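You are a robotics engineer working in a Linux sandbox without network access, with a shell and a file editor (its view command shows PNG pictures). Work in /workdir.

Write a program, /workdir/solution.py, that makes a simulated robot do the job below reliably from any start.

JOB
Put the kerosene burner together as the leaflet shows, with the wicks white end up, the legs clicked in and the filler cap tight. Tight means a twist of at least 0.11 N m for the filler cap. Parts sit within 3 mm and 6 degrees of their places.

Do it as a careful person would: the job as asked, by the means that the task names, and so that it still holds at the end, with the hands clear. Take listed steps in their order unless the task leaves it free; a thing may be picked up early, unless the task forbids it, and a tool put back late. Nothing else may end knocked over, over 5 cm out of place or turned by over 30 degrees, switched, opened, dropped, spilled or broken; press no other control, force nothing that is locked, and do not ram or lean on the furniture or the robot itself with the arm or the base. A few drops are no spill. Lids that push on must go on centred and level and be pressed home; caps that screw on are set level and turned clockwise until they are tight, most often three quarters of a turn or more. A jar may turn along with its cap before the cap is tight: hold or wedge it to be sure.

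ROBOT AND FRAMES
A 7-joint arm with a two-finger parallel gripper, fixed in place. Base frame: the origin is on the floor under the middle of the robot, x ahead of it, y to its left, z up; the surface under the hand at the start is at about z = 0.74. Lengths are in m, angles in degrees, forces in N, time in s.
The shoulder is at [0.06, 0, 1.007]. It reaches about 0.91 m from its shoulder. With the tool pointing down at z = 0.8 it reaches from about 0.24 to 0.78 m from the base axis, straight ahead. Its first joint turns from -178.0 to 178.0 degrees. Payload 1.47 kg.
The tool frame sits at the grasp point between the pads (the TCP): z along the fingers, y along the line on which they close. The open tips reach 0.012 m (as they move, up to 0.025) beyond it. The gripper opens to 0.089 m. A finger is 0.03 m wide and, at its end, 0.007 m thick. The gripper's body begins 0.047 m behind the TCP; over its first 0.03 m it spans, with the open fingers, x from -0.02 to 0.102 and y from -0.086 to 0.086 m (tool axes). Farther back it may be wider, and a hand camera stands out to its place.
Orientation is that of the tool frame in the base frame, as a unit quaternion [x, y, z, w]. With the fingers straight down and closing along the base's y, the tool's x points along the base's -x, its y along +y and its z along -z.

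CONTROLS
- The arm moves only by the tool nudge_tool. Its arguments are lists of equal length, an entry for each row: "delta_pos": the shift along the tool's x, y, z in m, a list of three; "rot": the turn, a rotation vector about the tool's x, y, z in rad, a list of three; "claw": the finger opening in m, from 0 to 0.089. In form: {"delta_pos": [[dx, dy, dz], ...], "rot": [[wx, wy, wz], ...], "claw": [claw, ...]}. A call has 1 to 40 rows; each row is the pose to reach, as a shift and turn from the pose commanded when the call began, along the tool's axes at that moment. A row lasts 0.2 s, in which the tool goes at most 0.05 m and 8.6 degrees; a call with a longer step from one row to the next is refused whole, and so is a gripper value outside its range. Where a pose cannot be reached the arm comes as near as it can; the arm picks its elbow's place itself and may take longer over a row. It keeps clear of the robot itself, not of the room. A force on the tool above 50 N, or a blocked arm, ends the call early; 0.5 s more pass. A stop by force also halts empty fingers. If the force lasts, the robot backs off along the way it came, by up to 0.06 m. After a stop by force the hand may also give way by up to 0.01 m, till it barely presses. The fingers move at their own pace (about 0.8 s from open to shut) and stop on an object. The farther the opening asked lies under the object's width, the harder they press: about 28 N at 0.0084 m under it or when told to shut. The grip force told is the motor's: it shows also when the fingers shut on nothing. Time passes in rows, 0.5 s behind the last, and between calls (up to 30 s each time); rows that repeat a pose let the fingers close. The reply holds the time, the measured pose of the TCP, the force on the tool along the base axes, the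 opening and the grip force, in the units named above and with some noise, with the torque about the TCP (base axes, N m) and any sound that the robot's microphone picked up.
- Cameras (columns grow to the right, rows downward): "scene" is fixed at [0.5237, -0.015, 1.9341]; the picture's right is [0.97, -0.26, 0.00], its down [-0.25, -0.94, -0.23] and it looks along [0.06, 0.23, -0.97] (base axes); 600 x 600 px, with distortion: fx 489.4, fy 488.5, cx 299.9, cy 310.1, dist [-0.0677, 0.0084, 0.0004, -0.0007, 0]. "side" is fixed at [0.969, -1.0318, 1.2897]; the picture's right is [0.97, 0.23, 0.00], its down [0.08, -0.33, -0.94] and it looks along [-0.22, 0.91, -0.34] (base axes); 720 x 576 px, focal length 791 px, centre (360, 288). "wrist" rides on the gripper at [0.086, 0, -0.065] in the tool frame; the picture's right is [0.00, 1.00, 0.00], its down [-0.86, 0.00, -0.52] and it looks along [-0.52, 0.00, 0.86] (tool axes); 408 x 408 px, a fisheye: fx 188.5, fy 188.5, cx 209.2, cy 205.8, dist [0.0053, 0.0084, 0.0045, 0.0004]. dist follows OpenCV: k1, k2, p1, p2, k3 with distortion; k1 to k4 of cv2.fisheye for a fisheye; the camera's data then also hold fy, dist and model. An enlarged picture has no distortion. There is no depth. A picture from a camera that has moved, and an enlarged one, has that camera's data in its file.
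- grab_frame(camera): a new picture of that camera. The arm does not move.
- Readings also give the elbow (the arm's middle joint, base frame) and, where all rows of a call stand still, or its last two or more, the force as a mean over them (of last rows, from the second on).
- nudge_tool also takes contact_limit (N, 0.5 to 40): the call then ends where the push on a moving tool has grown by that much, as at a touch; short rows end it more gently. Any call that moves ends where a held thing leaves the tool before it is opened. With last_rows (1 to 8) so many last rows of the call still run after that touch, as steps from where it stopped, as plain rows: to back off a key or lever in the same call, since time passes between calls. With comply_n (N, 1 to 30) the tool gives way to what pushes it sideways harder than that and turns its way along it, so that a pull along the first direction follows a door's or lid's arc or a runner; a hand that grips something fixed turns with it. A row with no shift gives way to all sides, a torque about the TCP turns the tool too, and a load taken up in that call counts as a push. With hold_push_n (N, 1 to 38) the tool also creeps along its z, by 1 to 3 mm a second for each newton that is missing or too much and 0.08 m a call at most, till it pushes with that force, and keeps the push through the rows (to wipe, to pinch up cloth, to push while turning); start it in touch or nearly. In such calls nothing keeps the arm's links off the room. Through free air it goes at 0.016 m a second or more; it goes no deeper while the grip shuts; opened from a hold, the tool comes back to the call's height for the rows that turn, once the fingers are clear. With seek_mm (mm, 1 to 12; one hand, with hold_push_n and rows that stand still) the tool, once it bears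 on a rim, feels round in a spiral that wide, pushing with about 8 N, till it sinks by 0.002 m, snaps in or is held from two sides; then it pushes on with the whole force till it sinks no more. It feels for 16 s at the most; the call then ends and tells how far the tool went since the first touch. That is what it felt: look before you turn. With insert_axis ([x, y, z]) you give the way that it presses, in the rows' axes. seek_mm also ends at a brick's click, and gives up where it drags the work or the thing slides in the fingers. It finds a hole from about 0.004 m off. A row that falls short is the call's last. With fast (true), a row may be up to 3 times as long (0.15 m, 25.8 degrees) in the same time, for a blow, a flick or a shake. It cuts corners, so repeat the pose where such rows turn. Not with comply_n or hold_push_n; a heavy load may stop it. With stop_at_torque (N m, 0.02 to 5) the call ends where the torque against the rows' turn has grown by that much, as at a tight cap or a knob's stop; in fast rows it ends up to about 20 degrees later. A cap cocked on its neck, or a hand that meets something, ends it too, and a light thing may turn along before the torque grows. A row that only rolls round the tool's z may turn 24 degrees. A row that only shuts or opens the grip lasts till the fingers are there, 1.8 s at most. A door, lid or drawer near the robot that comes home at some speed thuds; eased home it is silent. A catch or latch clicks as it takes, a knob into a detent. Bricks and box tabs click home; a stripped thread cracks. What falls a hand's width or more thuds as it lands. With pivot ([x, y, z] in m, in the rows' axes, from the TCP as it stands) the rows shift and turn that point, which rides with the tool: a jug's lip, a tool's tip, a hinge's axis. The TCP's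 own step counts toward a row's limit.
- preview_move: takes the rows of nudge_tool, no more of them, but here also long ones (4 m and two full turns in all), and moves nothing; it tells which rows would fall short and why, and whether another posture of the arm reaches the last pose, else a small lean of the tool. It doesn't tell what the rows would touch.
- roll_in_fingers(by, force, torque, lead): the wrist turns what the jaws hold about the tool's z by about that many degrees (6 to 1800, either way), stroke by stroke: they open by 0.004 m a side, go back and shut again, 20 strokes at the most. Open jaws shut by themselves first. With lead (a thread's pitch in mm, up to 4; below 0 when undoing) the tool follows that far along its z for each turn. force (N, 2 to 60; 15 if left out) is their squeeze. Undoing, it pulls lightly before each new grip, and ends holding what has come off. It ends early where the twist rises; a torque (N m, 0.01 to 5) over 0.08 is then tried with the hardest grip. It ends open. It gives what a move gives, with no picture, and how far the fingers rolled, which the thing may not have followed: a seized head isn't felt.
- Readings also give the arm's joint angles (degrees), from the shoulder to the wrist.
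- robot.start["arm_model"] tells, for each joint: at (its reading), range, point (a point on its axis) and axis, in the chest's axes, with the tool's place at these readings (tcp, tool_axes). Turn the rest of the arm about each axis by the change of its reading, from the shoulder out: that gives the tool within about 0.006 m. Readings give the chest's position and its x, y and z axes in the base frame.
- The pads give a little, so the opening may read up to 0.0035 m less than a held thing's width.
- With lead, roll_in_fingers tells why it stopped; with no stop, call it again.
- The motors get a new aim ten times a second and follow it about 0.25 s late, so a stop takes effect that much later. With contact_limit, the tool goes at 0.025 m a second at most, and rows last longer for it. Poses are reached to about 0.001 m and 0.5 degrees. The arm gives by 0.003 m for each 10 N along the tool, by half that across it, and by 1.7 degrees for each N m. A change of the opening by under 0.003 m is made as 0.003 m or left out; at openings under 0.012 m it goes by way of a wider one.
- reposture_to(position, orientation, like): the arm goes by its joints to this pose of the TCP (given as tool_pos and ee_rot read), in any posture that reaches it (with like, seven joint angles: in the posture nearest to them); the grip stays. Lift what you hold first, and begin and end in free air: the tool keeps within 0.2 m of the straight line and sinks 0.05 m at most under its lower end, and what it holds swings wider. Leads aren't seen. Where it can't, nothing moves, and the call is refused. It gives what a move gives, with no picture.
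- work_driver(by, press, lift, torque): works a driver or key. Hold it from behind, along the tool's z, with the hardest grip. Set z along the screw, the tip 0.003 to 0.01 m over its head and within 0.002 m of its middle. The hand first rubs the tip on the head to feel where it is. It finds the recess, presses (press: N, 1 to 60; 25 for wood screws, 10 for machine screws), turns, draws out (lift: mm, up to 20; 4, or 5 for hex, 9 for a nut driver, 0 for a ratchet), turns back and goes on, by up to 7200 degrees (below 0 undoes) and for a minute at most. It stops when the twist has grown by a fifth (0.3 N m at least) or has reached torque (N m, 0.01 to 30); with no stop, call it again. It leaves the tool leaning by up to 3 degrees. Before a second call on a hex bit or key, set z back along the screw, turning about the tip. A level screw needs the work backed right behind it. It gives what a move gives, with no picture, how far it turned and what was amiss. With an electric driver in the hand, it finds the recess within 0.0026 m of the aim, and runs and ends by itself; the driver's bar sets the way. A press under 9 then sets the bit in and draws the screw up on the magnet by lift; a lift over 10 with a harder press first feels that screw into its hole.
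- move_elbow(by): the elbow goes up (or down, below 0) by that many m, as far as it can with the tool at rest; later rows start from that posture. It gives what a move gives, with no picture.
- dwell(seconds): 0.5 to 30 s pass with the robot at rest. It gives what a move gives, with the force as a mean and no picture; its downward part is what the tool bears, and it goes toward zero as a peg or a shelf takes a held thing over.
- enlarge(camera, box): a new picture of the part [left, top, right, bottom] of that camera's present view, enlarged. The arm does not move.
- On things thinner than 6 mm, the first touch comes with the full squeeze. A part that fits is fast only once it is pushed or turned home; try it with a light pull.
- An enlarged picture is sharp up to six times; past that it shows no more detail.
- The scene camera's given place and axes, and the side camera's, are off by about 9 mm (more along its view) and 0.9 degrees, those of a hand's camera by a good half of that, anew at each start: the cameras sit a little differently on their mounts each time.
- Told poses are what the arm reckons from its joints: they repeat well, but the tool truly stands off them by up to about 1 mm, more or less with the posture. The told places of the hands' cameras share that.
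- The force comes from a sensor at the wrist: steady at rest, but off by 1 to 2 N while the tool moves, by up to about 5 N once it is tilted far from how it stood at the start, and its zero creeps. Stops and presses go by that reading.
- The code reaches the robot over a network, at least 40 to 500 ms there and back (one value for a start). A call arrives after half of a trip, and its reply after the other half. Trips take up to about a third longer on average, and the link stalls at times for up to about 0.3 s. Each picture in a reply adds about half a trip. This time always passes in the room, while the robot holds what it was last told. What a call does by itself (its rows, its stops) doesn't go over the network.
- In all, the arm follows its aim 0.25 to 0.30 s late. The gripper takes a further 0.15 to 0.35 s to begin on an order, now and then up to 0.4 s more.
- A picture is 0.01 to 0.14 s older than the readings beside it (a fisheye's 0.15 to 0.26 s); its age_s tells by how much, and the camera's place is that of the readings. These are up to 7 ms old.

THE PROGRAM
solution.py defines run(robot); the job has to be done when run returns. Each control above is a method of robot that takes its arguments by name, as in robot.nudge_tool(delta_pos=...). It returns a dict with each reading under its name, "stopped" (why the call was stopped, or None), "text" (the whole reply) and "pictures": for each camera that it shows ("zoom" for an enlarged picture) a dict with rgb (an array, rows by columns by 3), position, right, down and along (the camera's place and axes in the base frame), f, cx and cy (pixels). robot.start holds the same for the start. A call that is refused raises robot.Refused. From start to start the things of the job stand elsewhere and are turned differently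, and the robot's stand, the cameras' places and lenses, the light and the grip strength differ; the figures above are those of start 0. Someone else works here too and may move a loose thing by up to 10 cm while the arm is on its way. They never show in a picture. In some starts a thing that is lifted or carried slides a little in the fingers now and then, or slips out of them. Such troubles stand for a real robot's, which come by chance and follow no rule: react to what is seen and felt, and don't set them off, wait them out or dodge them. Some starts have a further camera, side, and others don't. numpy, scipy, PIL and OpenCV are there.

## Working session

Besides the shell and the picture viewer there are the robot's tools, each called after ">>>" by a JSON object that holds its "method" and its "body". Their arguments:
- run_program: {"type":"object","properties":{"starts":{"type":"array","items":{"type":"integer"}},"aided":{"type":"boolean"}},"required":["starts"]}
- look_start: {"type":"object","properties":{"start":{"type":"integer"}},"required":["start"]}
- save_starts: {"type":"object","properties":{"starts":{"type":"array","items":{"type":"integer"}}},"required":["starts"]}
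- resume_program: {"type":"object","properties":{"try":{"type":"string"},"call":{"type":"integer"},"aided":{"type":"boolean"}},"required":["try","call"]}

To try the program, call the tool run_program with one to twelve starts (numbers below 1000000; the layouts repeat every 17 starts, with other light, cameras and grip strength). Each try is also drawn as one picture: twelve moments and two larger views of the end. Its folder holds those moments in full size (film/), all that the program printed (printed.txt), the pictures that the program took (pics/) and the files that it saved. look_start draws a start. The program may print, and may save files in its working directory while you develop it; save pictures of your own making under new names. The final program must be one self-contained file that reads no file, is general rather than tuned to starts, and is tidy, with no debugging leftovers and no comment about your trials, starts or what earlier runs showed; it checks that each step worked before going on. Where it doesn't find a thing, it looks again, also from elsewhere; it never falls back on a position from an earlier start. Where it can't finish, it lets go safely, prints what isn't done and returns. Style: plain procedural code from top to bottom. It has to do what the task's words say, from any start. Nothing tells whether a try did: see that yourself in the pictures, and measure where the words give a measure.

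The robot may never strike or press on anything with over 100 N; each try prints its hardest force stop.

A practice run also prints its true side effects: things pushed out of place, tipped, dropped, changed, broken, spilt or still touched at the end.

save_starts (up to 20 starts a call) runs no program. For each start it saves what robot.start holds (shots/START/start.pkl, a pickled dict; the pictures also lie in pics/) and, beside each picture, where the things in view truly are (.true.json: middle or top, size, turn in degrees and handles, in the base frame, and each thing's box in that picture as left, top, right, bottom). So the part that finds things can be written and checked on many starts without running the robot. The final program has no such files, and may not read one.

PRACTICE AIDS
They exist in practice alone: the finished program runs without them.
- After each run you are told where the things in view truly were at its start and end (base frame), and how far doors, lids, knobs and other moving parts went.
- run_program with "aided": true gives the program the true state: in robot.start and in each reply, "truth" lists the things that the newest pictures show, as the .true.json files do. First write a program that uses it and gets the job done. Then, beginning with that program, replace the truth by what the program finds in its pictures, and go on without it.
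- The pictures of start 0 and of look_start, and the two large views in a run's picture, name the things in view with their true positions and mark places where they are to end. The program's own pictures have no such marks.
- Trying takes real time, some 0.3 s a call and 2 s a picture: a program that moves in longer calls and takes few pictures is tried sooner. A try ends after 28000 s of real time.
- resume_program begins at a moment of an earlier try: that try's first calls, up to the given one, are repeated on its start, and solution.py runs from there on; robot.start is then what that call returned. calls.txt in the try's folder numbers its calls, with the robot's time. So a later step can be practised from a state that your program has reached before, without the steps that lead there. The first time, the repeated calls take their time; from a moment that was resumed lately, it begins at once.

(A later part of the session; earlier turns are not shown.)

```bash
cd /workdir && cat src/g_steps.py
```

```text
# ---------------------------------------------------------------- taking

def hover(tool, kind, frame):
    """The pose with the finger tips a little above a part."""
    lowest = carry_points(tool, hand_points(0.03))[:, 2].min()
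    return raised(tool, hull_points(kind, frame)[:, 2].max() + 0.012 - lowest)


def close_on(part, way):
    """Goes on to a loose part from close by and grips it; tells whether it is in the fingers."""
    hold, before, opening = way.hold, S.aim, S.claw
    tool = way.start @ hold.tool
    if not feel(tool, 4) or np.linalg.norm((S.at - tool)[:3, 3]) < 0.0035:
        way.grip = inverse(S.at) @ way.start
        way.grip[1, 3] = inverse(hold.tool)[1, 3]
        set_fingers(0)
        say('gripped', part.kind, str(S.reply['finger_gap']), S.reply['finger_force'], f'lean {np.arccos(-hold.tool[2, 2]) / DEG:.0f}')  #DBG
        if holding(hold.width):
            S.way, S.load = way, (part.kind, way.grip)
            S.taken = S.load  #DBG
            S.loose = [thing for thing in S.loose if thing is not part]
            return True
        set_fingers(opening)
    say('MISSED', part.kind, (S.at - tool)[:3, 3] * 1e3)  #DBG
    move(before)
    return False


def grasp(part, way):
    """Looks closely at a standing part and grips it; tells whether it is in the fingers."""
    kind, hold = part.kind, way.hold
    spin, wide = inverse(part.frame) @ way.start, hold.width + HANDLING[kind].wide
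    travel(hover(way.start @ hold.tool, kind, part.frame), min(OPEN, wide + 0.012))
    if not look_closely(part):
        return False
    way.start = part.frame @ spin
    move(hover(way.start @ hold.tool, kind, part.frame), wide)
    return close_on(part, way)


def holding(width):
    return abs(S.reply['finger_gap'] - width) < max(0.0025, 0.15 * width)


def let_go():
    """Opens the fingers a little and draws them up off the part."""
    kind, frame = S.load[0], S.at @ S.load[1]
    S.load = None
    set_fingers(S.way.hold.width + HANDLING[kind].release)
    follow(line(S.aim, raised(S.aim, 0.02), 0.006))
    move(hover(S.aim, kind, frame))


def lift():
    follow(line(S.aim, raised(S.aim, 0.02), 0.005) + glide(raised(S.aim, 0.02), raised(S.aim, 0.05)))


def set_down(frame):
    """Stands the load on the table or in its holder, trying round about if it lands beside the hole."""
    tool = frame @ inverse(S.way.grip)
    travel(raised(tool, 0.05))
    record('down', look(np.concatenate([hull_points(S.load[0], S.at @ S.load[1]), hull_points(S.load[0], frame)])), [(S.load[0], S.at @ S.load[1]), (S.load[0], frame)])  #DBG
    for attempt in range(30 if in_holder(S.load[0], frame) else 1):
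        aim = pose((*polar(0.0009 * np.sqrt(attempt), attempt * 137.5 * DEG), 0)) @ tool
        if attempt:
            follow([raised(S.aim, 0.004), raised(aim, S.aim[2, 3] + 0.004 - aim[2, 3])])
        feel(raised(aim, -0.004), 3)
        say('set down', attempt, (S.at - tool)[:3, 3] * 1e3, np.array(S.reply['joint angles']), quiet=True)  #DBG
        if S.at[2, 3] < tool[2, 3] + 0.007:
            break
    let_go()


def stand_up(part):
    """Takes a fallen part and stands it upright; the hand swivels only while its fingers point down."""
    way = plan_rising(part)
    if way is None:
        raise Mishap(f'there is no way to stand the {NAMES[part.kind]} up')
    start, end = way.start @ way.hold.tool, way.end @ way.hold.tool
    go_above(unleaned(start))
    travel(start @ pose(-0.045 * UP), way.opening)
    if close_on(part, way):
        say('joints', np.array(S.reply['joint angles']))  #DBG
        lift()
        go_above(unleaned(start))
        go_above(unleaned(end))
        set_down(way.end)
        S.loose.append(Bag(kind=part.kind, frame=way.end))
        go_above(unleaned(end))


def slide_ring(ring):
    """Brings a ring that lies too far out for a sound grip nearer; tells whether it did."""
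    way = plan_slide(ring)
    if way is None or not grasp(ring, way):
        return False
    start = raised(S.aim, 0.001)
    end = raised(way.end @ way.hold.tool, 0.001)
    follow([between(start, end, share) for share in eased(25)] + [raised(end, -0.001)], contact_limit=10)
    S.loose.append(Bag(kind='ring', frame=slid(way.start, S.at @ way.grip)))
    say('slid ring', (S.loose[-1].frame - way.start)[:2, 3] * 1e3, S.reply['stopped'])  #DBG
    let_go()
    return True


def inspect(part, seat):
    """Looks at the place of a loose part from above; gives the part of its kind that is nearest to it, or None."""
    way = plan(part, seat)
    tool = way.start @ way.hold.tool if way else pose(part.frame[:3, 3], hand_axes(bearing(part.frame[:3, 3])))
    go_above(tool, OPEN)
    return min(look_around(part), key=lambda thing: apart(thing.frame, part.frame), default=None)


def take(kind, seat):
    """Finds a part of this kind and lifts it."""
    place, slides = SHOULDER, 0
    for _ in range(8):
        guess = min((thing for thing in S.loose if thing.kind == kind), default=None,
                    key=lambda thing: (not on_burner(thing), np.linalg.norm(thing.frame[:2, 3] - place[:2])))
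        if guess is None:
            if kind not in LYING:
                break
            stand_up(find_fallen(kind))
            continue
        part = guess if on_burner(guess) else inspect(guess, seat)
        if part is None:
            S.loose = [thing for thing in S.loose if thing is not guess]
            continue
        place, way = part.frame[:3, 3], plan(part, seat)
        if apart(part.frame, guess.frame) > 0.03:
            say('moved', kind, apart(part.frame, guess.frame))  #DBG
            continue
        if kind == 'ring' and slides < 2 and (way is None or way.hold.cost > 2.6) and slide_ring(part):
            slides += 1
        elif way is None:
            raise Mishap(f'there is no way to grip the {NAMES[kind]}')
        elif grasp(part, way):
            if not on_burner(part):
                S.homes.append((kind, way.start))
            return lift()
    raise Mishap(f'the {NAMES[kind]} was not found and taken')


# ---------------------------------------------------------------- setting on

def tool_for(height):
    """The tool pose that holds the load upright over its seat, with its foot at this height over the tank's."""
    seat = S.way.seat
    return raised(S.tank @ seat, height - seat[2, 3]) @ inverse(S.load[1])


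def sight(wide):
    """Measures the tank and the load in one view; tells whether the tank is where it was."""
    kind, before = S.load[0], S.tank
    load = S.at @ S.load[1]
    whole = around(S.tank[:3, 3], 0.115, 0.06)
    middle = np.concatenate([around(S.tank[:3, 3], 0.065, 0.09)[12:],
                             around((S.tank @ S.way.seat)[:3, 3], 0.025, HANDLING[kind].entry)[12:]])
    for points in (whole if wide else middle, around(S.tank[:3, 3], 0.23)):
        view = look(np.concatenate([hull_points(kind, load), points]))
        if find_tank(view, [(kind, load)]):
            break
        record('LOST ' + kind, view, [(kind, load), ('tank', S.tank)], S.note)  #DBG
    else:
        raise Mishap('the kerosene tank is not where it was')
    if SHAPES[kind].radius > 0.02:
        measure_load(view)
    record(('high ' if wide else 'low ') + kind, view, [(kind, S.at @ S.load[1]), ('tank', S.tank)], S.note)  #DBG
    return apart(S.tank, before) < 0.01


def bring_over():
    """Carries the load high over its seat, following the tank if that has been moved."""
    kind, hold = S.load[0], S.way.hold
    for _ in range(4):
        travel(drawn_in(overhead(tool_for(HANDLING[kind].entry), S.load), S.load))
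        if sight(True):
            return
        cost, S.way.seat = plan_seat(kind, S.way.seat, hold.tool, hold.width)
        say('tank moved', cost)  #DBG
        if cost > 30:
            break
    raise Mishap(f'the {NAMES[kind]} cannot be brought over its place')


def snapped():
    """Pushes the leg that stands in its socket home; tells whether it was heard to click."""
    for limit in (18, 21):
        feel(raised(S.aim, -0.022), limit, 0.002)
        say('push', limit, f'short {((S.at @ S.load[1])[2, 3] - S.table - HANDLING["leg"].seat) * 1e3:.1f}', S.reply['wrist_force'])  #DBG
        if any(row.startswith('heard') and 'snap' in row for row in S.reply['text'].splitlines()):
            return True
    return False


def insert():
    """Lowers the load on to its seat, trying round about if it lands on a rim."""
    kind = S.load[0]
    grip = HANDLING[kind]
    unseen_slide = min(grip.depth, 0.03) if SHAPES[kind].radius < 0.02 else 0.0
    clear = grip.entry + max(0.012, unseen_slide)
    bring_over()
    for attempt in range(7):
        move(tool_for(clear))
        if not sight(False):
            bring_over()
            continue
        offset = pose((*polar(0.002 * (attempt > 1), attempt * 72 * DEG), 0))
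        move(offset @ tool_for(clear))
        touched = feel(offset @ tool_for(grip.seat - 0.010), 5, 0.0025)
        short = (S.at @ S.load[1])[2, 3] - S.table - grip.seat
        say('insert', kind, touched, f'short {short * 1e3:.1f}', S.reply['wrist_force'], str(S.reply['finger_gap']))  #DBG
        if touched and (snapped() if kind == 'leg' else short < (grip.entry - grip.seat) / 2):
            return
    move(tool_for(clear))
    raise Mishap(f'the {NAMES[kind]} does not go on to its place')


def misplaced(kind, seat):
    """Looks at a part that was let go on its seat; gives its pose if it sits beside it, and else None."""
    set_fingers(min(OPEN, S.claw + 0.03))
    frames = []
    for spin in (0, 50 * DEG, -100 * DEG):
        if spin:
            axes = hand_axes(bearing(S.at[:3, 3]) + np.clip(swivel(S.aim) + spin, -150 * DEG, 150 * DEG))
            above = hover(pose((S.tank @ seat)[:3, 3], axes), kind, raised(S.tank @ seat, 0.02))
            travel(drawn_in(max(above, overhead(above), key=lambda tool: tool[2, 3])), OPEN)
            find_tank(look(around(S.tank[:3, 3], 0.15, 0.06)), [(kind, S.tank @ seat)])
        frame = find_on_seat(kind, seat)
        if frame is not None:
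            if np.linalg.norm((frame - S.tank @ seat)[:3, 3]) < 0.003 and tilt_of(frame) < 3 * DEG:
                return None
            frames.append(frame)
    if not frames:
        raise Mishap(f'the {NAMES[kind]} is not seen on its place')
    return frames[0]


# ---------------------------------------------------------------- the filler cap

def twist():
    return float(S.reply['torque'][2])


def tighten_cap(seat):
    """Turns the cap clockwise, a quarter turn at a time, until it resists; tells whether it is tight."""
    grip, stroke, lead, thread = HANDLING['cap'], 90 * DEG, 0.003, 0.0056
    opening = grip.width + grip.release
    tubes = pillars(things_but())
    options = []
    for hold in holds('cap')[:8]:
        for part in spun('cap', S.tank @ seat):
            tools = [part @ upright(0, 0, -0.005, -share * stroke) @ hold.tool for share in (0, 0.5, 1)]
            cost = hold.cost + reach_cost(tools + [raised(tool, 0.035) for tool in tools])
            if cost < min([option[0] for option in options], default=30):
                options.append((cost + max(crowding_cost(tool, opening, tubes) for tool in tools), part, hold))
    if not options:
        raise Mishap('the filler cap is out of reach')
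    _, start, hold = min(options, key=lambda option: option[0])

    def at(angle, sunk):
        return start @ upright(0, 0, -min(sunk, thread), -angle) @ hold.tool

    travel(raised(at(0, 0), 0.025), opening)
    feel(at(0, 0), 4)
    sunk, tight = 0.0, False
    for count in range(14):
        rest = twist()
        set_fingers(0)
        if not holding(grip.width):
            break
        stopped = follow([at(share * stroke, sunk + share * lead / 4) for share in np.linspace(0, 1, 24)[1:]],
                         stop_at_torque=0.16)
        say('stroke', count, stopped, f'{wrap(heading_of(at(0, 0)) - heading_of(S.at)) / DEG:.0f}', round(twist() - rest, 2), S.reply['wrist_force'], S.reply['torque'])  #DBG
        done = wrap(heading_of(at(0, 0)) - heading_of(S.aim))
        sunk += lead * done / (2 * np.pi)
        if stopped:
            twists = []
            while len(twists) < 10 and max(twists, default=0) < 0.22:
                done += 2.5 * DEG
                follow([at(done, sunk)] * 3)
                twists.append(twist() - rest)
            say('twists', np.round(twists, 2))  #DBG
            tight = max(twists) > 0.14
            if tight:
                break
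        set_fingers(opening)
        follow([at(angle, sunk) for angle in np.linspace(done, 0, 13)[1:]] + [at(0, sunk)])
    set_fingers(opening)
    move(raised(S.aim, 0.03))
    return tight


def screw_down(seat):
    """Tightens the cap that is set on the neck and looks whether it has gone down the thread."""
    home = upright(*NECK, 0.066)
    if not tighten_cap(seat) or misplaced('cap', home) is not None:
        raise Mishap('the filler cap is not tight')
    S.fitted[-1], S.tight = ('cap', home), True


# ---------------------------------------------------------------- the job

def put_on(kind, seat):
    """Takes a part and sets it on its seat, again if it comes to sit beside it."""
    for _ in range(3):
        take(kind, seat)
        insert()
        let_go()
        frame = None if kind == 'leg' else misplaced(kind, S.way.seat)
        if frame is None:
            S.fitted.append((kind, S.way.seat))
            return
        S.loose.append(Bag(kind=kind, frame=frame))
    raise Mishap(f'the {NAMES[kind]} does not stay on its place')


def persist(step, *arguments):
    """Does a step; after a mishap it frees the hand, surveys the table anew and tries again."""
    for attempt in range(5):
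        try:
            if S.load:
                set_down(S.way.start)
            if attempt or S.tank is None:
                survey(attempt // 2 % 2)
            return step(*arguments)
        except Mishap as mishap:
            print(f'Mishap: {mishap}.')
            say('MISHAP', mishap)  #DBG
            keep_truth()  #DBG
    raise Mishap('it does not get any further')


def run(robot):
    vars(S).update(robot=robot, mount=np.eye(4), scene_error=np.eye(4), table=TABLE_HEIGHT, hand_tint=None,
                   tank=None, board=None, loose=[], fitted=[], homes=[], load=None, claw=OPEN, tight=False)
    note(robot.start)
    S.aim = S.at.copy()
    S.camera = inverse(S.at) @ view_of(robot.start['pictures']['wrist']).told
    try:
        persist(learn_camera)
        for kind, seat in seats():
            persist(put_on, kind, seat)
            if kind == 'cap':
                persist(screw_down, seat)
        print('The burner is put together.')
    except Mishap:
        left = [f'{count} x {NAMES[kind]}' for kind, count in missing().items() if count]
        print('Not done:', ', '.join(left + ['tightening the filler cap'] * (not S.tight)))
    except Exception:  #DBG
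        import traceback  #DBG
        print(traceback.format_exc()[-1200:])  #DBG
    try:
        if S.load:
            set_down(S.way.start)
        park(0)
    except Mishap as mishap:
        print(f'The hand is not clear: {mishap}.')
    finish_log()  #DBG
```

```bash
cd /workdir && cat src/a_head.py src/b_shapes.py
```

```text
"""Puts the kerosene burner together in the leaflet's order.

The scene camera gives the rough places. The hand camera, calibrated on the tank,
measures each part on the table, in the fingers and on its seat by fitting the
part's outline to the picture. Lengths are in m, angles in rad, poses are 4 x 4.
"""
import pickle, os  #DBG
from functools import lru_cache
from types import SimpleNamespace as Bag

import cv2
import numpy as np
from scipy.optimize import least_squares
from scipy.spatial.transform import Rotation

DEG = np.pi / 180
UP = np.array([0.0, 0.0, 1.0])
SHOULDER = np.array([0.06, 0.0, 1.007])
TABLE_HEIGHT = 0.74

S = Bag()  # the robot and all that is known of the room; filled by run()


class Mishap(Exception):
    """A step did not go as meant and has to be begun again."""


# ---------------------------------------------------------------- geometry

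def turn(vector):
    return Rotation.from_rotvec(vector).as_matrix()


def turn_vector(axes):
    return Rotation.from_matrix(axes).as_rotvec()


def pose(position=(0, 0, 0), axes=np.eye(3)):
    matrix = np.eye(4)
    matrix[:3, :3], matrix[:3, 3] = axes, position
    return matrix


def upright(x, y, z, yaw=0.0):
    return pose((x, y, z), turn(yaw * UP))


def raised(frame, by):
    return pose(frame[:3, 3] + by * UP, frame[:3, :3])


def carry_points(frame, points):
    return np.asarray(points) @ frame[:3, :3].T + frame[:3, 3]


def inverse(frame):
    return np.linalg.inv(frame)


def wrap(angle):
    return (angle + np.pi) % (2 * np.pi) - np.pi


def polar(radius, angle):
    return radius * np.cos(angle), radius * np.sin(angle)


def bearing(point):
    return np.arctan2(point[1] - SHOULDER[1], point[0] - SHOULDER[0])


def yaw_of(frame):
    return np.arctan2(frame[1, 0], frame[0, 0])


def tilt_of(frame):
    return np.arccos(np.clip(frame[2, 2], -1, 1))


def apart(first, second):
    """Distance between two poses, seen from above."""
    return np.linalg.norm(first[:2, 3] - second[:2, 3])


def slid(old, new):
    """The old pose, shifted and turned on the table as far as the new one is."""
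    spin = turn_vector(new[:3, :3] @ old[:3, :3].T)[2]
    return pose((*new[:2, 3], old[2, 3]), turn(spin * UP) @ old[:3, :3])


def circle(radius, count, x=0.0, y=0.0, z=0.0):
    dx, dy = polar(radius, (np.arange(count) + 0.5) * 2 * np.pi / count)
    return np.column_stack([x + dx, y + dy, np.full(count, z)])


# ---------------------------------------------------------------- the things
# Each shape has its origin in the middle of its foot.
#   drums:  solid bodies (x, y, inner radius, outer radius, low, high)
#   rims:   circular edges (x, y, z, radius, half width of a thin wall or 0)
#   flanks: outlines of cylinders (x, y, radius, low, high)
#   bars:   straight edges (from, to)
#   marks:  what to expect in a picture (feature, points, weight); enough: the score that counts as seen
#   skin:   the colours of its surface (feature, points)
#   foot:   how high it stands over the table in its holder

HOLES = [polar(0.0345, 60 * k * DEG) for k in range(6)]
SOCKETS = [polar(0.097, (90 + 120 * k) * DEG) for k in range(3)]
NECK = polar(0.095, -73 * DEG)
FINS = [(30 + 120 * k) * DEG for k in range(3)]
HOLDER_TOP = 0.019


def shape(drums, marks, enough, rims=(), flanks=(), bars=(), skin=(), foot=0.0, yaws=(0.0,), grid=0.002):
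    drums = np.array(drums, float)
    return Bag(drums=drums, rims=rims, flanks=flanks, bars=bars, marks=marks, enough=enough, skin=skin,
               foot=foot, yaws=yaws, grid=grid, height=drums[:, 5].max(),
               radius=(np.hypot(drums[:, 0], drums[:, 1]) + drums[:, 3]).max())


def spots(places, z):
    return np.array([(x, y, z) for x, y in places])


def axis_points(low, high, count):
    return np.linspace(low * UP, high * UP, count)


def sleeve(radius, low, high):
    return np.concatenate([circle(radius, 12, z=z) for z in np.linspace(low, high, 8)])


def tube_shape(inner, outer, height):
    middle, count = (inner + outer) / 2, int(outer * 1200)
    return shape(
        drums=[(0, 0, inner, outer, 0, height)],
        rims=[(0, 0, height, middle, (outer - inner) / 2), (0, 0, 0, inner, 0), (0, 0, 0, outer, 0)],
        flanks=[(0, 0, outer, 0.004, height - 0.004)],
        marks=[('ridge', circle(middle, count, z=height), 1.0),
               ('ridge', circle(middle - 0.007, count // 2, z=height), -0.5),
               ('dark', circle(middle, count // 2, z=height / 2), 0.6),
               ('dark', circle(middle + 0.022, count // 2, z=height / 2), -0.4)],
        enough=0.5, grid=0.0015)


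def tank_shape():
    steps = [(0.0191, 0.097), (0.0427, 0.090), (0.0544, 0.084), (0.064, 0.078), (0.1112, 0.058)]
    rod = [polar(r, 240 * DEG) for r in (0.075, 0.09, 0.105)]
    return shape(
        drums=[(0, 0, 0, r, 0, z) for r, z in steps + [(0.1205, 0.046)]]
        + [(x, y, 0, 0.0105, 0.058, 0.075) for x, y in SOCKETS]
        + [(*NECK, 0, 0.0111, 0.058, 0.078), (*polar(0.123, 240 * DEG), 0, 0.012, 0.058, 0.082)],
        rims=[(0, 0, z, r, 0) for r, z in steps[:4]] + [(0, 0, 0.046, 0.1207, 0)]
        + [(x, y, 0.090, 0.008, 0) for x, y in HOLES]
        + [(x, y, 0.075, r, 0) for x, y in SOCKETS for r in (0.0105, 0.0071)]
        + [(*NECK, 0.078, r, 0) for r in (0.0111, 0.0083)],
        marks=[('blue', circle(0.114, 24, z=0.055), 1.0), ('blue', circle(0.082, 12, z=0.058), 0.5),
               ('blue', circle(0.058, 18, z=0.08), -1.0), ('blue', circle(0.128, 24, z=0.046), -0.5),
               ('fitting', circle(0.0097, 8, *NECK, z=0.078), 0.5), ('blue', spots(rod, 0.07), -0.1),
               ('pit', spots(HOLES, 0.088), 0.2), ('pit', spots(SOCKETS, 0.074), 0.2)],
        enough=1.0, yaws=np.arange(0, 360, 3) * DEG)


def ring_shape():
    bars = []
    for angle in FINS:
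        along, across = np.array([*polar(1, angle), 0]), np.array([*polar(0.003, angle + 90 * DEG), 0])
        bars += [(0.046 * along + side + 0.032 * UP, 0.104 * along + side + 0.032 * UP)
                 for side in (across, -across)]
    tips = [polar(r, angle) for angle in FINS for r in (0.048, 0.056, 0.064)]
    return shape(
        drums=[(0, 0, 0.0736, 0.1117, 0.006, 0.012)]
        + [(*polar(r, angle), 0, 0.0035, 0.012, 0.032) for angle in FINS for r in np.arange(0.045, 0.106, 0.01)],
        rims=[(0, 0, 0.012, 0.1117, 0), (0, 0, 0.012, 0.0736, 0)] + [(x, y, 0.012, 0.0045, 0) for x, y in SOCKETS],
        bars=bars,
        marks=[('grey', circle(0.107, 18, z=0.012), 0.5), ('grey', circle(0.078, 18, z=0.012), 0.5),
               ('wood', circle(0.118, 18, z=0.01), 0.4), ('wood', circle(0.067, 18, z=0.01), 0.4),
               ('grey', spots(tips, 0.028), 0.3)],
        enough=1.45, yaws=np.arange(0, 120, 3) * DEG)


SHAPES = {
    'tank': tank_shape(),
    'cap': shape(
        drums=[(0, 0, 0, 0.015, 0, 0.016)],
        rims=[(0, 0, 0.0155, 0.0146, 0), (0, 0, 0, 0.015, 0)], flanks=[(0, 0, 0.015, 0.002, 0.014)],
        marks=[('red', circle(0.011, 12, z=0.016), 1.0), ('red', circle(0.021, 12, z=0.012), -0.7)], enough=0.5),
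    'wick': shape(
        drums=[(0, 0, 0, 0.0059, 0, 0.046), (0, 0, 0, 0.005, 0.046, 0.055)],
        rims=[(0, 0, 0.055, 0.004, 0), (0, 0, 0.046, 0.0054, 0), (0, 0, 0.001, 0.0057, 0)],
        flanks=[(0, 0, 0.0059, 0.003, 0.045), (0, 0, 0.0052, 0.048, 0.052)],
        marks=[('white', circle(0.002, 4, z=0.053), 1.0), ('white', circle(0.013, 8, z=0.051), -1.0),
               ('brass', axis_points(0.02, 0.04, 3), 0.5), ('cool', circle(0.014, 8, z=0.016), -0.5)],
        skin=[('brass', sleeve(0.0059, 0.003, 0.043)), ('pale', sleeve(0.005, 0.049, 0.055))],
        enough=0.6, foot=0.004, grid=0.0015),
    'inner': tube_shape(0.0227, 0.0239, 0.070),
    'outer': tube_shape(0.0451, 0.0464, 0.076),
    'spreader': shape(
        drums=[(0, 0, 0, 0.031, 0.006, 0.0085), (0, 0, 0, 0.007, 0.0085, 0.023)],
        rims=[(0, 0, 0.0085, 0.031, 0), (0, 0, 0.0222, 0.0066, 0)], flanks=[(0, 0, 0.007, 0.012, 0.021)],
        marks=[('yellow', circle(0.027, 16, z=0.009), 0.7), ('yellow', circle(0.015, 8, z=0.01), 0.3),
               ('yellow', circle(0.036, 16, z=0.008), -0.7)], enough=0.55),
    'jacket': tube_shape(0.0576, 0.0589, 0.096),
    'leg': shape(
        drums=[(0, 0, 0, 0.005, 0, 0.0133), (0, 0, 0, 0.0075, 0.0133, 0.1233), (0, 0, 0, 0.0039, 0.1233, 0.13),
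               (0, 0, 0, 0.002, 0.13, 0.135)],
        rims=[(0, 0, 0.1233, 0.0075, 0), (0, 0, 0.1233, 0.0039, 0), (0, 0, 0.0133, 0.0075, 0)],
        flanks=[(0, 0, 0.0075, 0.016, 0.121), (0, 0, 0.005, 0.003, 0.012), (0, 0, 0.0039, 0.125, 0.129)],
        marks=[('cool', axis_points(0.016, 0.11, 8), 1.0), ('blue', circle(0.0058, 6, z=0.1233), 0.6),
               ('blue', circle(0.013, 8, z=0.1233), -0.6), ('cool', circle(0.014, 8, z=0.014), -1.0)],
        skin=[('pale', sleeve(0.0075, 0.016, 0.12)), ('white', sleeve(0.005, 0.002, 0.01))],
        enough=0.65, foot=0.006, grid=0.0015),
    'ring': ring_shape(),
}


def lying_shape(kind, colour, ends=()):
    """How a fallen part looks. The origin is on the table under its middle, and x points to its top end."""
    half, radius = SHAPES[kind].height / 2, SHAPES[kind].radius
    wide, long, rows = 1.12 * radius + 0.005, half + 0.005, np.linspace(-0.85 * half, 0.85 * half, 5)
    body = [(x, y * radius, z * radius) for x in rows for y, z in ((-0.7, 1.2), (0, 1.9), (0.7, 1.2))]
    beside = [(x, y, radius) for x in rows for y in (-wide, wide)]
    beyond = [(x, y * radius, z * radius) for x in (-long, long) for y in (-0.4, 0.4) for z in (0, 1.9)]
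    marks = [(colour, body, 1.0), (colour, beside, -0.7), (colour, beyond, -0.5), ('wood', beside + beyond, 0.4)]
    marks += [('white', [(x, 0, radius)], 0.2) for x in ends]
    return Bag(marks=[(name, np.array(points), weight) for name, points, weight in marks],
               yaws=np.arange(0, 360 if ends else 180, 6) * DEG, foot=0.0, grid=0.003, radius=max(radius, 0.008))


LYING = {'wick': lying_shape('wick', 'yellow', [0.023]), 'leg': lying_shape('leg', 'blue', [-0.061]),
         **{kind: lying_shape(kind, 'grey') for kind in ('inner', 'outer', 'jacket')}}

# The leaflet's board: origin in the middle of its lower edge, x along it, leaning towards +y.
BOARD_HALF, BOARD_BACK, BOARD_TOP = 0.21, 0.14, 0.265
BOARD = Bag(
    marks=[('grey', np.linspace((-0.2, 0.005, 0.01), (0.2, 0.005, 0.01), 12), 1.0),
           ('wood', np.linspace((-0.2, -0.012, 0), (0.2, -0.012, 0), 12), 1.0),
           ('white', np.linspace((-0.2, 0.01, 0.02), (-0.2, 0.12, 0.23), 6), 0.5),
           ('white', np.linspace((0.2, 0.01, 0.02), (0.2, 0.12, 0.23), 6), 0.5),
           ('wood', spots([(-0.225, 0), (0.225, 0)], 0), 0.4),
           ('print', np.array([(x, 0.53 * z, z) for x in np.linspace(-0.16, 0.16, 5) for z in (0.04, 0.1, 0.16)]), 1.5)],
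    yaws=np.arange(-150, -29, 2) * DEG, foot=0.0, grid=0.006, radius=0.2)

NAMES = {'tank': 'kerosene tank', 'cap': 'filler cap', 'wick': 'wick', 'inner': 'inner flame tube',
         'outer': 'outer flame tube', 'spreader': 'flame spreader', 'jacket': 'burner jacket',
         'leg': 'burner leg', 'ring': 'pot ring'}
COUNTS = {'spreader': 1, 'cap': 1, 'ring': 1, 'jacket': 1, 'outer': 1, 'inner': 1, 'leg': 3, 'wick': 6}


def tip_depth(opening):
    """How far the finger tips stand out beyond the TCP."""
    return np.sqrt(0.055 ** 2 - (opening / 2 - 0.009) ** 2) - 0.030


def hand_boxes(opening):
    """Fingers, links and body as boxes (low corner, high corner) in the tool frame; the pads come first."""
    tip, half = tip_depth(opening), opening / 2
    boxes = []
    for wide, inner, outer, back, front in [
            (0.0155, half, half + 0.007, tip - 0.04, tip),
            (0.009, half + 0.007, half + 0.013, tip - 0.04, tip - 0.006),
            (0.015, half, half + 0.02, tip - 0.055, tip - 0.036),
            (0.015, half * 0.6, 0.053 + 0.75 * half, -0.09, tip - 0.055)]:
        boxes += [((-wide, inner, back), (wide, outer, front)), ((-wide, -outer, back), (wide, -inner, front))]
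    return np.array(boxes + [((-0.025, -0.052, -0.09), (0.025, 0.052, -0.047)),
                             ((-0.052, -0.052, -0.16), (0.04, 0.052, -0.08))])
```

```bash
cd /workdir && cat src/c_vision.py
```

```text
# ---------------------------------------------------------------- pictures

TINTS = {'wood': (0, 0), 'grey': (-0.27, 0.32), 'blue': (-0.6, 0.7), 'yellow': (-0.03, -0.62), 'red': (0.52, 0.3)}


def view_of(picture, tool=None, opening=0.0):
    """A pinhole view. With a tool pose it is the hand camera's, corrected for how that sits on its mount."""
    axes = turn(turn_vector(np.column_stack([picture['right'], picture['down'], picture['along']])))
    view = Bag(told=pose(picture['position'], axes), f=picture['f'], tool=tool, opening=opening, maps={},
               centre=np.array([picture['cx'], picture['cy']]) - 0.5,
               image=cv2.GaussianBlur(picture['rgb'].astype(np.float32), (0, 0), 0.8))
    view.frame = view.told
    if tool is not None:
        view.frame, view.tones = view.told @ S.mount, 20 * np.sqrt(view.image + 10)
    return view


def project(view, points, frame=None):
    frame = view.frame if frame is None else frame
    local = (points - frame[:3, 3]) @ frame[:3, :3]
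    depth = np.maximum(local[:, 2], 0.01)
    return local[:, :2] / depth[:, None] * view.f + view.centre, depth


def tints(image):
    """Red over green, blue over green and lightness, all as logarithms."""
    log = np.log(image + 4)
    return np.dstack([log[..., 0] - log[..., 1], log[..., 2] - log[..., 1], log.mean(axis=2)])


def table_tint(view):
    tint = tints(view.image[::3, ::3]).reshape(-1, 3)
    warmth = tint[:, 0] - tint[:, 1]
    wood = tint[(warmth > 0.35) & (warmth < 0.85) & (tint[:, 0] > 0.08)]
    return np.median(wood, axis=0) if len(wood) > 50 else np.array([0.27, -0.3, 4.5])


def colour_maps(view):
    """Each pixel's shares in the colours of TINTS, and its lightness and blueness against the table's."""
    base = table_tint(view)
    if view.tool is not None and S.hand_tint is not None:
        base[:2] = S.hand_tint
    red, blue, light = cv2.split(tints(view.image) - base.astype(np.float32))
    maps = {name: np.exp(-np.minimum(((red - a) ** 2 + (blue - b) ** 2) / 0.06, 80)) for name, (a, b) in TINTS.items()}
    total = sum(maps.values())
    for share in maps.values():
        share /= total
    return dict(maps, light=light, blueness=blue)


def feature(view, name, pixels_per_mm=1.0):
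    """How much each pixel looks like a colour or a small feature, from 0 to 1."""
    def lens(mm):
        return cv2.getStructuringElement(cv2.MORPH_ELLIPSE, (2 * int(mm * pixels_per_mm / 2 + 1) + 1,) * 2)

    def pits():
        return np.clip(cv2.morphologyEx(maps['light'], cv2.MORPH_BLACKHAT, lens(16)) / 0.5, 0, 1)

    maps = view.maps = view.maps or colour_maps(view)
    if name in maps:
        return maps[name]
    if name == 'print':
        return 2 * cv2.blur(pits() * (1 - maps['wood']), lens(30).shape)
    recipes = {
        'dark': lambda: np.minimum(-maps['light'] / 0.6, 1) * (1 - maps['blue']),
        'white': lambda: np.minimum(maps['light'] / 0.6 + 1, 1) * maps['grey'],
        'cool': lambda: maps['blueness'] / 0.5,
        'pale': lambda: maps['blueness'] / 0.2,
        'brass': lambda: -maps['blueness'] / 0.3,
        'fitting': lambda: maps['yellow'] + maps['red'] + 0.7 * maps['wood'],
        'ridge': lambda: cv2.morphologyEx(np.log(view.image[..., 2] + 10), cv2.MORPH_TOPHAT, lens(4)) / 0.2,
        'pit': pits,
    }
    return np.clip(recipes[name](), 0, 1)


def silhouette(view, points):
    mask = np.zeros(view.image.shape[:2], np.uint8)
    pixels = np.clip(project(view, points)[0], -5000, 5000)
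    cv2.fillConvexPoly(mask, cv2.convexHull(pixels.astype(np.int32)), 1)
    return mask


def scan(view, model, middle, span, count=1, free=None, yaws=None):
    """The best (score, pose) pairs of a thing that stands on the table within span of middle."""
    scale = view.f / np.linalg.norm(view.frame[:3, 3] - (middle[0], middle[1], S.table + 0.05)) / 1000
    grid, half = model.grid, int(span / model.grid)
    pad = int(max(np.hypot(p[:, 0], p[:, 1]).max() for _, p, _ in model.marks) / grid) + 2
    side, corner = 2 * half + 1, np.array(middle[:2]) - (half + pad) * grid
    lens = np.array([[view.f, 0, view.centre[0]], [0, view.f, view.centre[1]], [0, 0, 1]]) @ view.frame[:3, :3].T
    layers = {}
    for name, points, _ in model.marks:
        image = cv2.GaussianBlur(feature(view, name, scale), (0, 0), max(0.3, 400 * grid * scale))
        if free is not None:
            image = image * free
        for z in set(points[:, 2]):
            origin = np.array([*corner, S.table + model.foot + z]) - view.frame[:3, 3]
            plane = lens @ np.column_stack([(grid, 0, 0), (0, grid, 0), origin])
            layers[name, z] = cv2.warpPerspective(image, plane, (side + 2 * pad,) * 2,
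                                                  flags=cv2.INTER_LINEAR | cv2.WARP_INVERSE_MAP)
    best, best_yaw = np.full((side, side), -9, np.float32), np.zeros((side, side), np.float32)
    for yaw in model.yaws if yaws is None else yaws:
        score = np.zeros((side, side), np.float32)
        for name, points, weight in model.marks:
            cells = np.rint(points @ turn(yaw * UP)[:2].T / grid).astype(int) + pad
            score += np.float32(weight / len(points)) * sum(
                layers[name, z][j:j + side, i:i + side] for (i, j), z in zip(cells, points[:, 2]))
        best_yaw[score > best] = yaw
        best = np.maximum(best, score)
    best[np.hypot(*np.mgrid[-half:half + 1, -half:half + 1]) > half] = -9
    found = []
    for _ in range(count):
        j, i = np.unravel_index(best.argmax(), best.shape)
        x, y = corner + (np.array([i, j]) + pad) * grid
        found.append((float(best[j, i]), upright(x, y, S.table + model.foot, float(best_yaw[j, i]))))
        cv2.circle(best, (int(i), int(j)), int(min(0.02, 2.5 * model.radius) / grid), -9, -1)
    return found


def hull_points(kind, frame):
    return carry_points(frame, np.concatenate([circle(outer + 0.004, 16, x, y, z)
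                                               for x, y, _, outer, low, high in SHAPES[kind].drums
                                               for z in (low, high)]))


def board_points(frame):
    return carry_points(frame, [(side * (BOARD_HALF + 0.015), y, z) for side in (-1, 1) for y, z in
                                ((-0.008, 0), (BOARD_BACK + 0.02, 0), (BOARD_BACK, BOARD_TOP + 0.02))])


def stitch(tiles):
    """One picture out of enlarged parts of the same camera's view."""
    f = min(tile['f'] for tile in tiles)
    corners = np.array([(np.array(edge) - (tile['cx'], tile['cy'])) * f / tile['f']
                        for tile in tiles for edge in ((0, 0), tile['rgb'].shape[1::-1])])
    centre, size = -corners.min(axis=0), np.ptp(corners, axis=0).astype(int)
    whole = np.zeros((size[1], size[0], 3), np.uint8)
    for tile in tiles:
        k = f / tile['f']
        shift = centre - 0.5 - k * (np.array([tile['cx'], tile['cy']]) - 0.5)
        cv2.warpAffine(tile['rgb'], np.array([[k, 0, shift[0]], [0, k, shift[1]]]), whole.shape[1::-1], whole,
                       cv2.INTER_CUBIC, cv2.BORDER_TRANSPARENT)
    return dict(tiles[0], rgb=whole, f=f, cx=centre[0], cy=centre[1])


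def coarse(model, grid):
    return Bag(**dict(vars(model), grid=grid))


def cluster(found, count):
    """The best count of the (score, pose) pairs that stand together in one holder."""
    groups = [[pair for pair in found if apart(pair[1], frame) < 0.11][:count] for _, frame in found]
    return max(groups, key=lambda group: sum(score for score, _ in group), default=[])


def read_overview(view, middle, counts, yaws):
    """The tank, the leaflet and the loose parts, as (kind, pose) pairs, that a view of the whole table shows."""
    tank = scan(view, coarse(SHAPES['tank'], 0.006), middle, 0.6, yaws=[0])[0][1]
    score, tank = scan(view, SHAPES['tank'], tank[:2, 3], 0.02, yaws=yaws)[0]
    if score < SHAPES['tank'].enough:
        return None, None, []
    free = 1 - silhouette(view, hull_points('tank', tank))
    board = scan(view, BOARD, tank[:2, 3], 0.6, 1, free, BOARD.yaws + bearing(tank[:2, 3]))[0][1]
    free &= 1 - silhouette(view, board_points(board))
    things = []
    for kind, count in counts.items():
        found = scan(view, SHAPES[kind], tank[:2, 3], 0.68, 2 * count, free) if count else []
        for score, frame in cluster(found, count):
            if score > 0.6 * SHAPES[kind].enough:
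                things.append((kind, frame))
                free &= 1 - silhouette(view, hull_points(kind, frame))
    return tank, board, things


# ---------------------------------------------------------------- outlines

def outline(kind, frame, view):
    """Points on a thing's edges, their directions and wall half widths, in the thing's own frame."""
    model, eye = SHAPES[kind], (inverse(frame) @ view.frame)[:3, 3]
    points, directions, walls = [], [], []

    def add(where, along, wall=0.0):
        points.append(where)
        directions.append(np.broadcast_to(along, where.shape))
        walls.append(np.full(len(where), wall))

    for x, y, z, radius, wall in model.rims:
        count = int(np.clip(radius * 1800, 20, 90))
        add(circle(radius, count, x, y, z), np.cross(UP, circle(1, count)), wall)
    for x, y, radius, low, high in model.flanks:
        spread = np.arccos(min(1, radius / max(1e-6, np.hypot(eye[0] - x, eye[1] - y))))
        for side in (spread, -spread) if spread > 0.3 else ():
            dx, dy = polar(radius, np.arctan2(eye[1] - y, eye[0] - x) + side)
            add(axis_points(low, high, int((high - low) / 0.009) + 2) + (x + dx, y + dy, 0), UP)
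    for start, end in model.bars:
        add(np.linspace(start, end, 14), (end - start) / np.linalg.norm(end - start))
    return np.concatenate(points), np.concatenate(directions), np.concatenate(walls)


def hidden(points, view, things):
    """Which points the fingers or the given (kind, pose) pairs cover in a view."""
    def slab(start, ray, low, high):
        ray = np.where(abs(ray) < 1e-9, 1e-9, ray)
        first, second = (low - start) / ray, (high - start) / ray
        return np.minimum(first, second), np.maximum(first, second)

    covered = np.zeros(len(points), bool)
    for kind, frame in things:
        start = carry_points(inverse(frame), points)[:, None]
        ray = carry_points(inverse(frame), view.frame[:3, 3]) - start
        x, y, inner, outer, low, high = SHAPES[kind].drums.T
        dx, dy = start[..., 0] - x, start[..., 1] - y
        speed = ray[..., 0] ** 2 + ray[..., 1] ** 2 + 1e-12
        nearest = -(dx * ray[..., 0] + dy * ray[..., 1]) / speed
        miss = dx ** 2 + dy ** 2 - nearest ** 2 * speed
        body = np.sqrt(np.maximum((outer - 0.0003) ** 2 - miss, 0) / speed)
        bore = np.sqrt(np.maximum((inner + 0.0008) ** 2 - miss, 0) / speed) * (inner > 0)
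        enter, leave = slab(start[..., 2], ray[..., 2], low + 0.0004, high - 0.0012)
        enter = np.maximum(np.maximum(enter, nearest - body), 0)
        leave = np.minimum(np.minimum(leave, nearest + body), 1)
        covered |= ((enter < leave) & ((enter < nearest - bore) | (leave > nearest + bore))).any(axis=1)
    if view.tool is not None:
        start = carry_points(inverse(view.tool), points)[:, None]
        ray = carry_points(inverse(view.tool), view.frame[:3, 3]) - start
        boxes = hand_boxes(view.opening)
        enter, leave = slab(start, ray, boxes[:, 0] - 0.001, boxes[:, 1] + 0.001)
        covered |= (np.maximum(enter.max(axis=2), 0) < np.minimum(leave.min(axis=2), 1)).any(axis=1)
    return covered


def edges_in_sight(view, kind, frame, others, floor):
    """The outline points that a view should show: own place, pixel, normal, wall half width, pixels per m."""
    local, directions, walls = outline(kind, frame, view)
    points = carry_points(frame, local)
    pixels, depth = project(view, points)
    along = project(view, points + directions @ frame[:3, :3].T * 1e-4)[0] - pixels
    normal = along[:, ::-1] * (1, -1) / (np.linalg.norm(along, axis=1, keepdims=True) + 1e-12)
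    keep = (pixels > 5).all(axis=1) & (pixels < np.array(view.image.shape[1::-1]) - 6).all(axis=1)
    keep &= (points[:, 2] > floor) & ~hidden(points, view, [(kind, frame), *others])
    return local[keep], pixels[keep], normal[keep], walls[keep], view.f / depth[keep]


def sample(view, where):
    where = where.astype(np.float32)
    return cv2.remap(view.tones, where[..., 0], where[..., 1], cv2.INTER_CUBIC, borderMode=cv2.BORDER_REPLICATE)


def colour_match(view, kind, frame, others, floor):
    """How well the colours on a thing's surface agree with a view, from 0 to 1."""
    shares = []
    for name, local in SHAPES[kind].skin:
        points = carry_points(frame, local)
        points = points[(points[:, 2] > floor) & ~hidden(points, view, [(kind, frame), *others])]
        if len(points) > 2:
            pixels = project(view, points)[0].astype(np.float32)
            shares.append(cv2.remap(feature(view, name), pixels[:, :1], pixels[:, 1:], cv2.INTER_LINEAR).mean())
    return float(min(shares, default=1.0))


def lattice(*ranges):
    """Every combination of the values for each of the three shifts and three turns."""
    return np.stack(np.meshgrid(*ranges), axis=-1).reshape(-1, 6).astype(float)


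def search(view, kind, frame, changes, others, basis, floor):
    """Tries small changes of a pose, along and about the axes of basis; gives the few that lie best on edges."""
    def moved(points, some):
        return points @ turn(some[:, 3:]).transpose(0, 2, 1) + some[:, None, :3]

    def merits(some):
        pixels = project(view, carry_points(basis, moved(arms, some).reshape(-1, 3)))[0].reshape(len(some), -1, 2)
        before, after = sample(view, pixels - across), sample(view, pixels + across)
        strength = np.linalg.norm(after - before, axis=2)
        if walls.any():
            crest = sample(view, pixels[:, walls > 0])
            rise = ((crest - before[:, walls > 0]) * (crest - after[:, walls > 0])).sum(axis=2)
            strength[:, walls > 0] = np.sqrt(np.maximum(rise, 0))
        return (strength / (strength + 12)).mean(axis=1)

    local, _, normal, walls, scale = edges_in_sight(view, kind, frame, others, floor)
    if len(local) < 8:
        return []
    arms = carry_points(inverse(basis) @ frame, local)
    across = normal * np.maximum(1.2 + (walls > 0), (0.0004 + walls) * scale)[:, None]
    merit = np.concatenate([merits(changes[first:first + 100]) for first in range(0, len(changes), 100)])
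    places, found = moved(arms[::len(arms) // 40 + 1], changes), []
    for _ in range(3):
        best = merit.argmax()
        found.append(basis @ pose(changes[best, :3], turn(changes[best, 3:])) @ inverse(basis) @ frame)
        merit[np.linalg.norm(places - places[best], axis=2).max(axis=1) < 0.0018] = 0
    return found


def match_edges(view, kind, frame, others, reach, floor=0.0):
    """Seeks the picture's edge within reach (m) of each outline point that should be in sight."""
    local, pixels, normal, walls, scale = edges_in_sight(view, kind, frame, others, floor)
    if len(local) < 8:
        return None
    step = max(0.5, np.median(scale) * 0.00012)
    window = np.maximum(reach * scale, 2.0)[:, None]
    wall = np.rint(np.maximum(walls * scale, 1.4) / step).astype(int) * (walls > 0)
    half = int(window.max() / step) + wall.max() + 3
    offsets = np.arange(-half, half + 1) * step
    where = pixels[:, None] + normal[:, None] * offsets[:, None]
    aside = normal[:, None, ::-1] * (3 * step, -3 * step)
    slope = np.gradient(sum(sample(view, where + k * aside) for k in (-1, 0, 1)), axis=1) * 2 / 3
    rows, columns = np.arange(len(pixels))[:, None], np.arange(len(offsets))
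    product = (slope[rows, np.maximum(columns - wall[:, None], 0)]
               * slope[rows, np.minimum(columns + wall[:, None], len(offsets) - 1)]).sum(axis=2)
    strength = np.sqrt(np.maximum(np.where(wall[:, None] > 0, -product, product), 0))
    left, middle, right = strength[:, :-2], strength[:, 1:-1], strength[:, 2:]
    offsets = offsets[1:-1]
    merit = (np.minimum(middle, 25) * ((middle > left) & (middle >= right) & (abs(offsets) <= window))
             * np.exp(-1.2 * (offsets / window) ** 2))
    pick = (rows[:, 0], merit.argmax(axis=1))
    bend = np.minimum(left[pick] - 2 * middle[pick] + right[pick], -1e-6)
    offset = offsets[pick[1]] + step * np.clip(0.5 * (left[pick] - right[pick]) / bend, -0.5, 0.5)
    found = (merit[pick] > 0) & (middle[pick] > 3.5)
    close = found & (abs(offset) < np.maximum(0.8, 0.0004 * scale))
    return Bag(local=local[found], pixel=(pixels + normal * offset[:, None])[found], normal=normal[found],
               weight=np.minimum(middle[pick][found] / 10, 1), support=close.sum() / (len(pixels) + 4))


def edge_misfit(view, match, frame, camera=None):
    """Distances (m) between the matched edges and the outline, and how they grow as its points move."""
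    camera = view.frame if camera is None else camera
    pixels, depth = project(view, carry_points(frame, match.local), camera)
    misfit = ((pixels - match.pixel) * match.normal).sum(axis=1) * depth / view.f
    lean = ((pixels - view.centre) * match.normal).sum(axis=1) / view.f
    return misfit, np.column_stack([match.normal, -lean]) @ camera[:3, :3].T


STANDING = (0.01, 0.01, 0.0004, 0.002, 0.002, 0.2)
NEARBY = lattice(*[np.arange(-10.2, 10.3, 0.6) / 1000] * 2, 0, 0, 0, 0)


def fit(views, kind, frame, others=(), freedom=STANDING, basis=None, floor=0.0):
    """Moves a thing's pose on to its edges in the views; gives the pose and how well edges and colours agree, up to 1.

    freedom tells how far it may shift along and turn about the axes of basis (by default its own).
    """
    start, change, freedom = frame, np.zeros(6), np.array(freedom)
    basis = frame if basis is None else basis
    for window in (*np.geomspace(0.0016, 0.0008, 4), None):
        matches = [match_edges(view, kind, frame, others, window or 0.0008, floor) for view in views]
        if any(match is None or len(match.local) < 6 for match in matches):
            return frame, 0.0
        for _ in range(3 if window else 0):
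            stiffness, pull = np.diag(freedom ** -2.0), change / freedom ** 2
            for view, match in zip(views, matches):
                misfit, gradient = edge_misfit(view, match, frame)
                gradient = gradient @ basis[:3, :3]
                arm = carry_points(inverse(basis) @ frame, match.local) - change[:3]
                jacobian = np.hstack([gradient, np.cross(arm, gradient)])
                weight = match.weight / (1 + (4 * misfit / window) ** 2) / 0.0005 ** 2
                stiffness += jacobian.T @ (jacobian * weight[:, None])
                pull += jacobian.T @ (weight * misfit)
            change -= np.linalg.solve(stiffness, pull)
            frame = basis @ pose(change[:3], turn(change[3:])) @ inverse(basis) @ start
    return frame, np.mean([match.support * min(1, 2 * colour_match(view, kind, frame, others, floor))
                           for view, match in zip(views, matches)])


def locate(view, kind, frame, changes, others=(), freedom=STANDING, basis=None, floor=0.0, doubt=0.05):
    """The best fit at a pose or near it; one away from the pose has to be better by doubt."""
    basis = frame if basis is None else basis
    best = fit([view], kind, frame, others, freedom, basis, floor)
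    bar = best[1] + doubt
    for start in search(view, kind, frame, changes, others, basis, floor):
        option = fit([view], kind, start, others, freedom, start @ inverse(frame) @ basis, floor)
        if option[1] > bar:
            best, bar = option, option[1]
    return best


PITCHES = np.radians([-36, -27, -18, -9, 9, 18, 27, 36])
PROPPED = (0.003, 0.003, 0.003, 1e-4, 0.06, 0.06)


def fit_lying(views, kind, rough, others):
    """The best (pose, agreement) of a part that lies about at a scanned place, flat or propped up at one end."""
    half, radius = SHAPES[kind].height / 2, SHAPES[kind].radius
    rod, reach = SHAPES[kind].foot > 0, max(0.006, radius / 5)
    sight_line = views[0].frame[:3, 3] - rough[:3, 3] - radius * UP
    changes = lattice(*[np.linspace(-reach, reach, 15)] * 2, 0, 0, 0, np.linspace(-1, 1, 11) * (5 if rod else 15) * DEG)
    stances = [(0, 0)] + [(0, HOLDER_TOP), *((pitch, half * np.sin(abs(pitch))) for pitch in PITCHES)] * rod
    best, bar = (rough, 0.0), 0.0
    for view in views if rod else ():
        view.tones = tints(view.image) * np.float32((80, 80, 10))  # colour alone tells a rod from its shadow
    for pitch, rise in stances:
        for yaw in yaw_of(rough), yaw_of(rough) + np.pi:
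            basis = upright(*(rough[:3, 3] + radius * UP + sight_line * rise / sight_line[2]), yaw)
            frame = basis @ pose(axes=turn((0, 90 * DEG - pitch, 0))) @ pose(-half * UP)
            found = locate(views[0], kind, frame, changes, others, STANDING, basis, doubt=0)[0]
            basis, freedom = found @ inverse(frame) @ basis, STANDING
            if rise:
                lifts = lattice(0, 0, np.arange(-6, 6.1) / 1000, 0, np.arange(-5, 5.1) * DEG, 0)
                found, freedom = [*search(views[1], kind, found, lifts, others, basis, 0.0), found][0], PROPPED
            found, support = fit(views, kind, found, others, freedom, basis)
            if support - 0.08 * (rise > 0) > bar:
                best, bar = (found, support), support - 0.08 * (rise > 0)
    return best


def calibrate(views, tanks):
    """Finds how the hand camera sits, and the tank, from its apparent pose in each of several views."""
    def unpack(x):
        return pose(x[:3], turn(x[3:6])), upright(*x[6:])

    def residuals(x):
        mount, tank = unpack(x)
        misfits = [edge_misfit(view, match, tank, view.told @ mount)[0] * np.sqrt(match.weight)
                   for view, match in zip(views, matches) if match]
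        return np.concatenate(misfits + [x[:6] * (0.03, 0.03, 0.03, 0.01, 0.01, 0.01)])

    x = np.array([0, 0, 0, 0, 0, 0, *np.median([tank[:3, 3] for tank in tanks], axis=0), yaw_of(tanks[0])])
    for window, spread in ((0.001, 0.003), (0.002, 0.0005), (0.0012, 0.0003), (0.0008, 0.0002)):
        matches = [match_edges(view, 'tank', tank, (), window) for view, tank in zip(views, tanks)]
        x = least_squares(residuals, x, loss='cauchy', f_scale=spread, x_scale=0.001, max_nfev=15).x
        mount, tank = unpack(x)
        tanks = [tank] * len(views)
        for view in views:
            view.frame = view.told @ mount
    matches = [match_edges(view, 'tank', tank, (), 0.0008) for view in views]
    return mount, tank, [match.support if match else 0.0 for match in matches]
```

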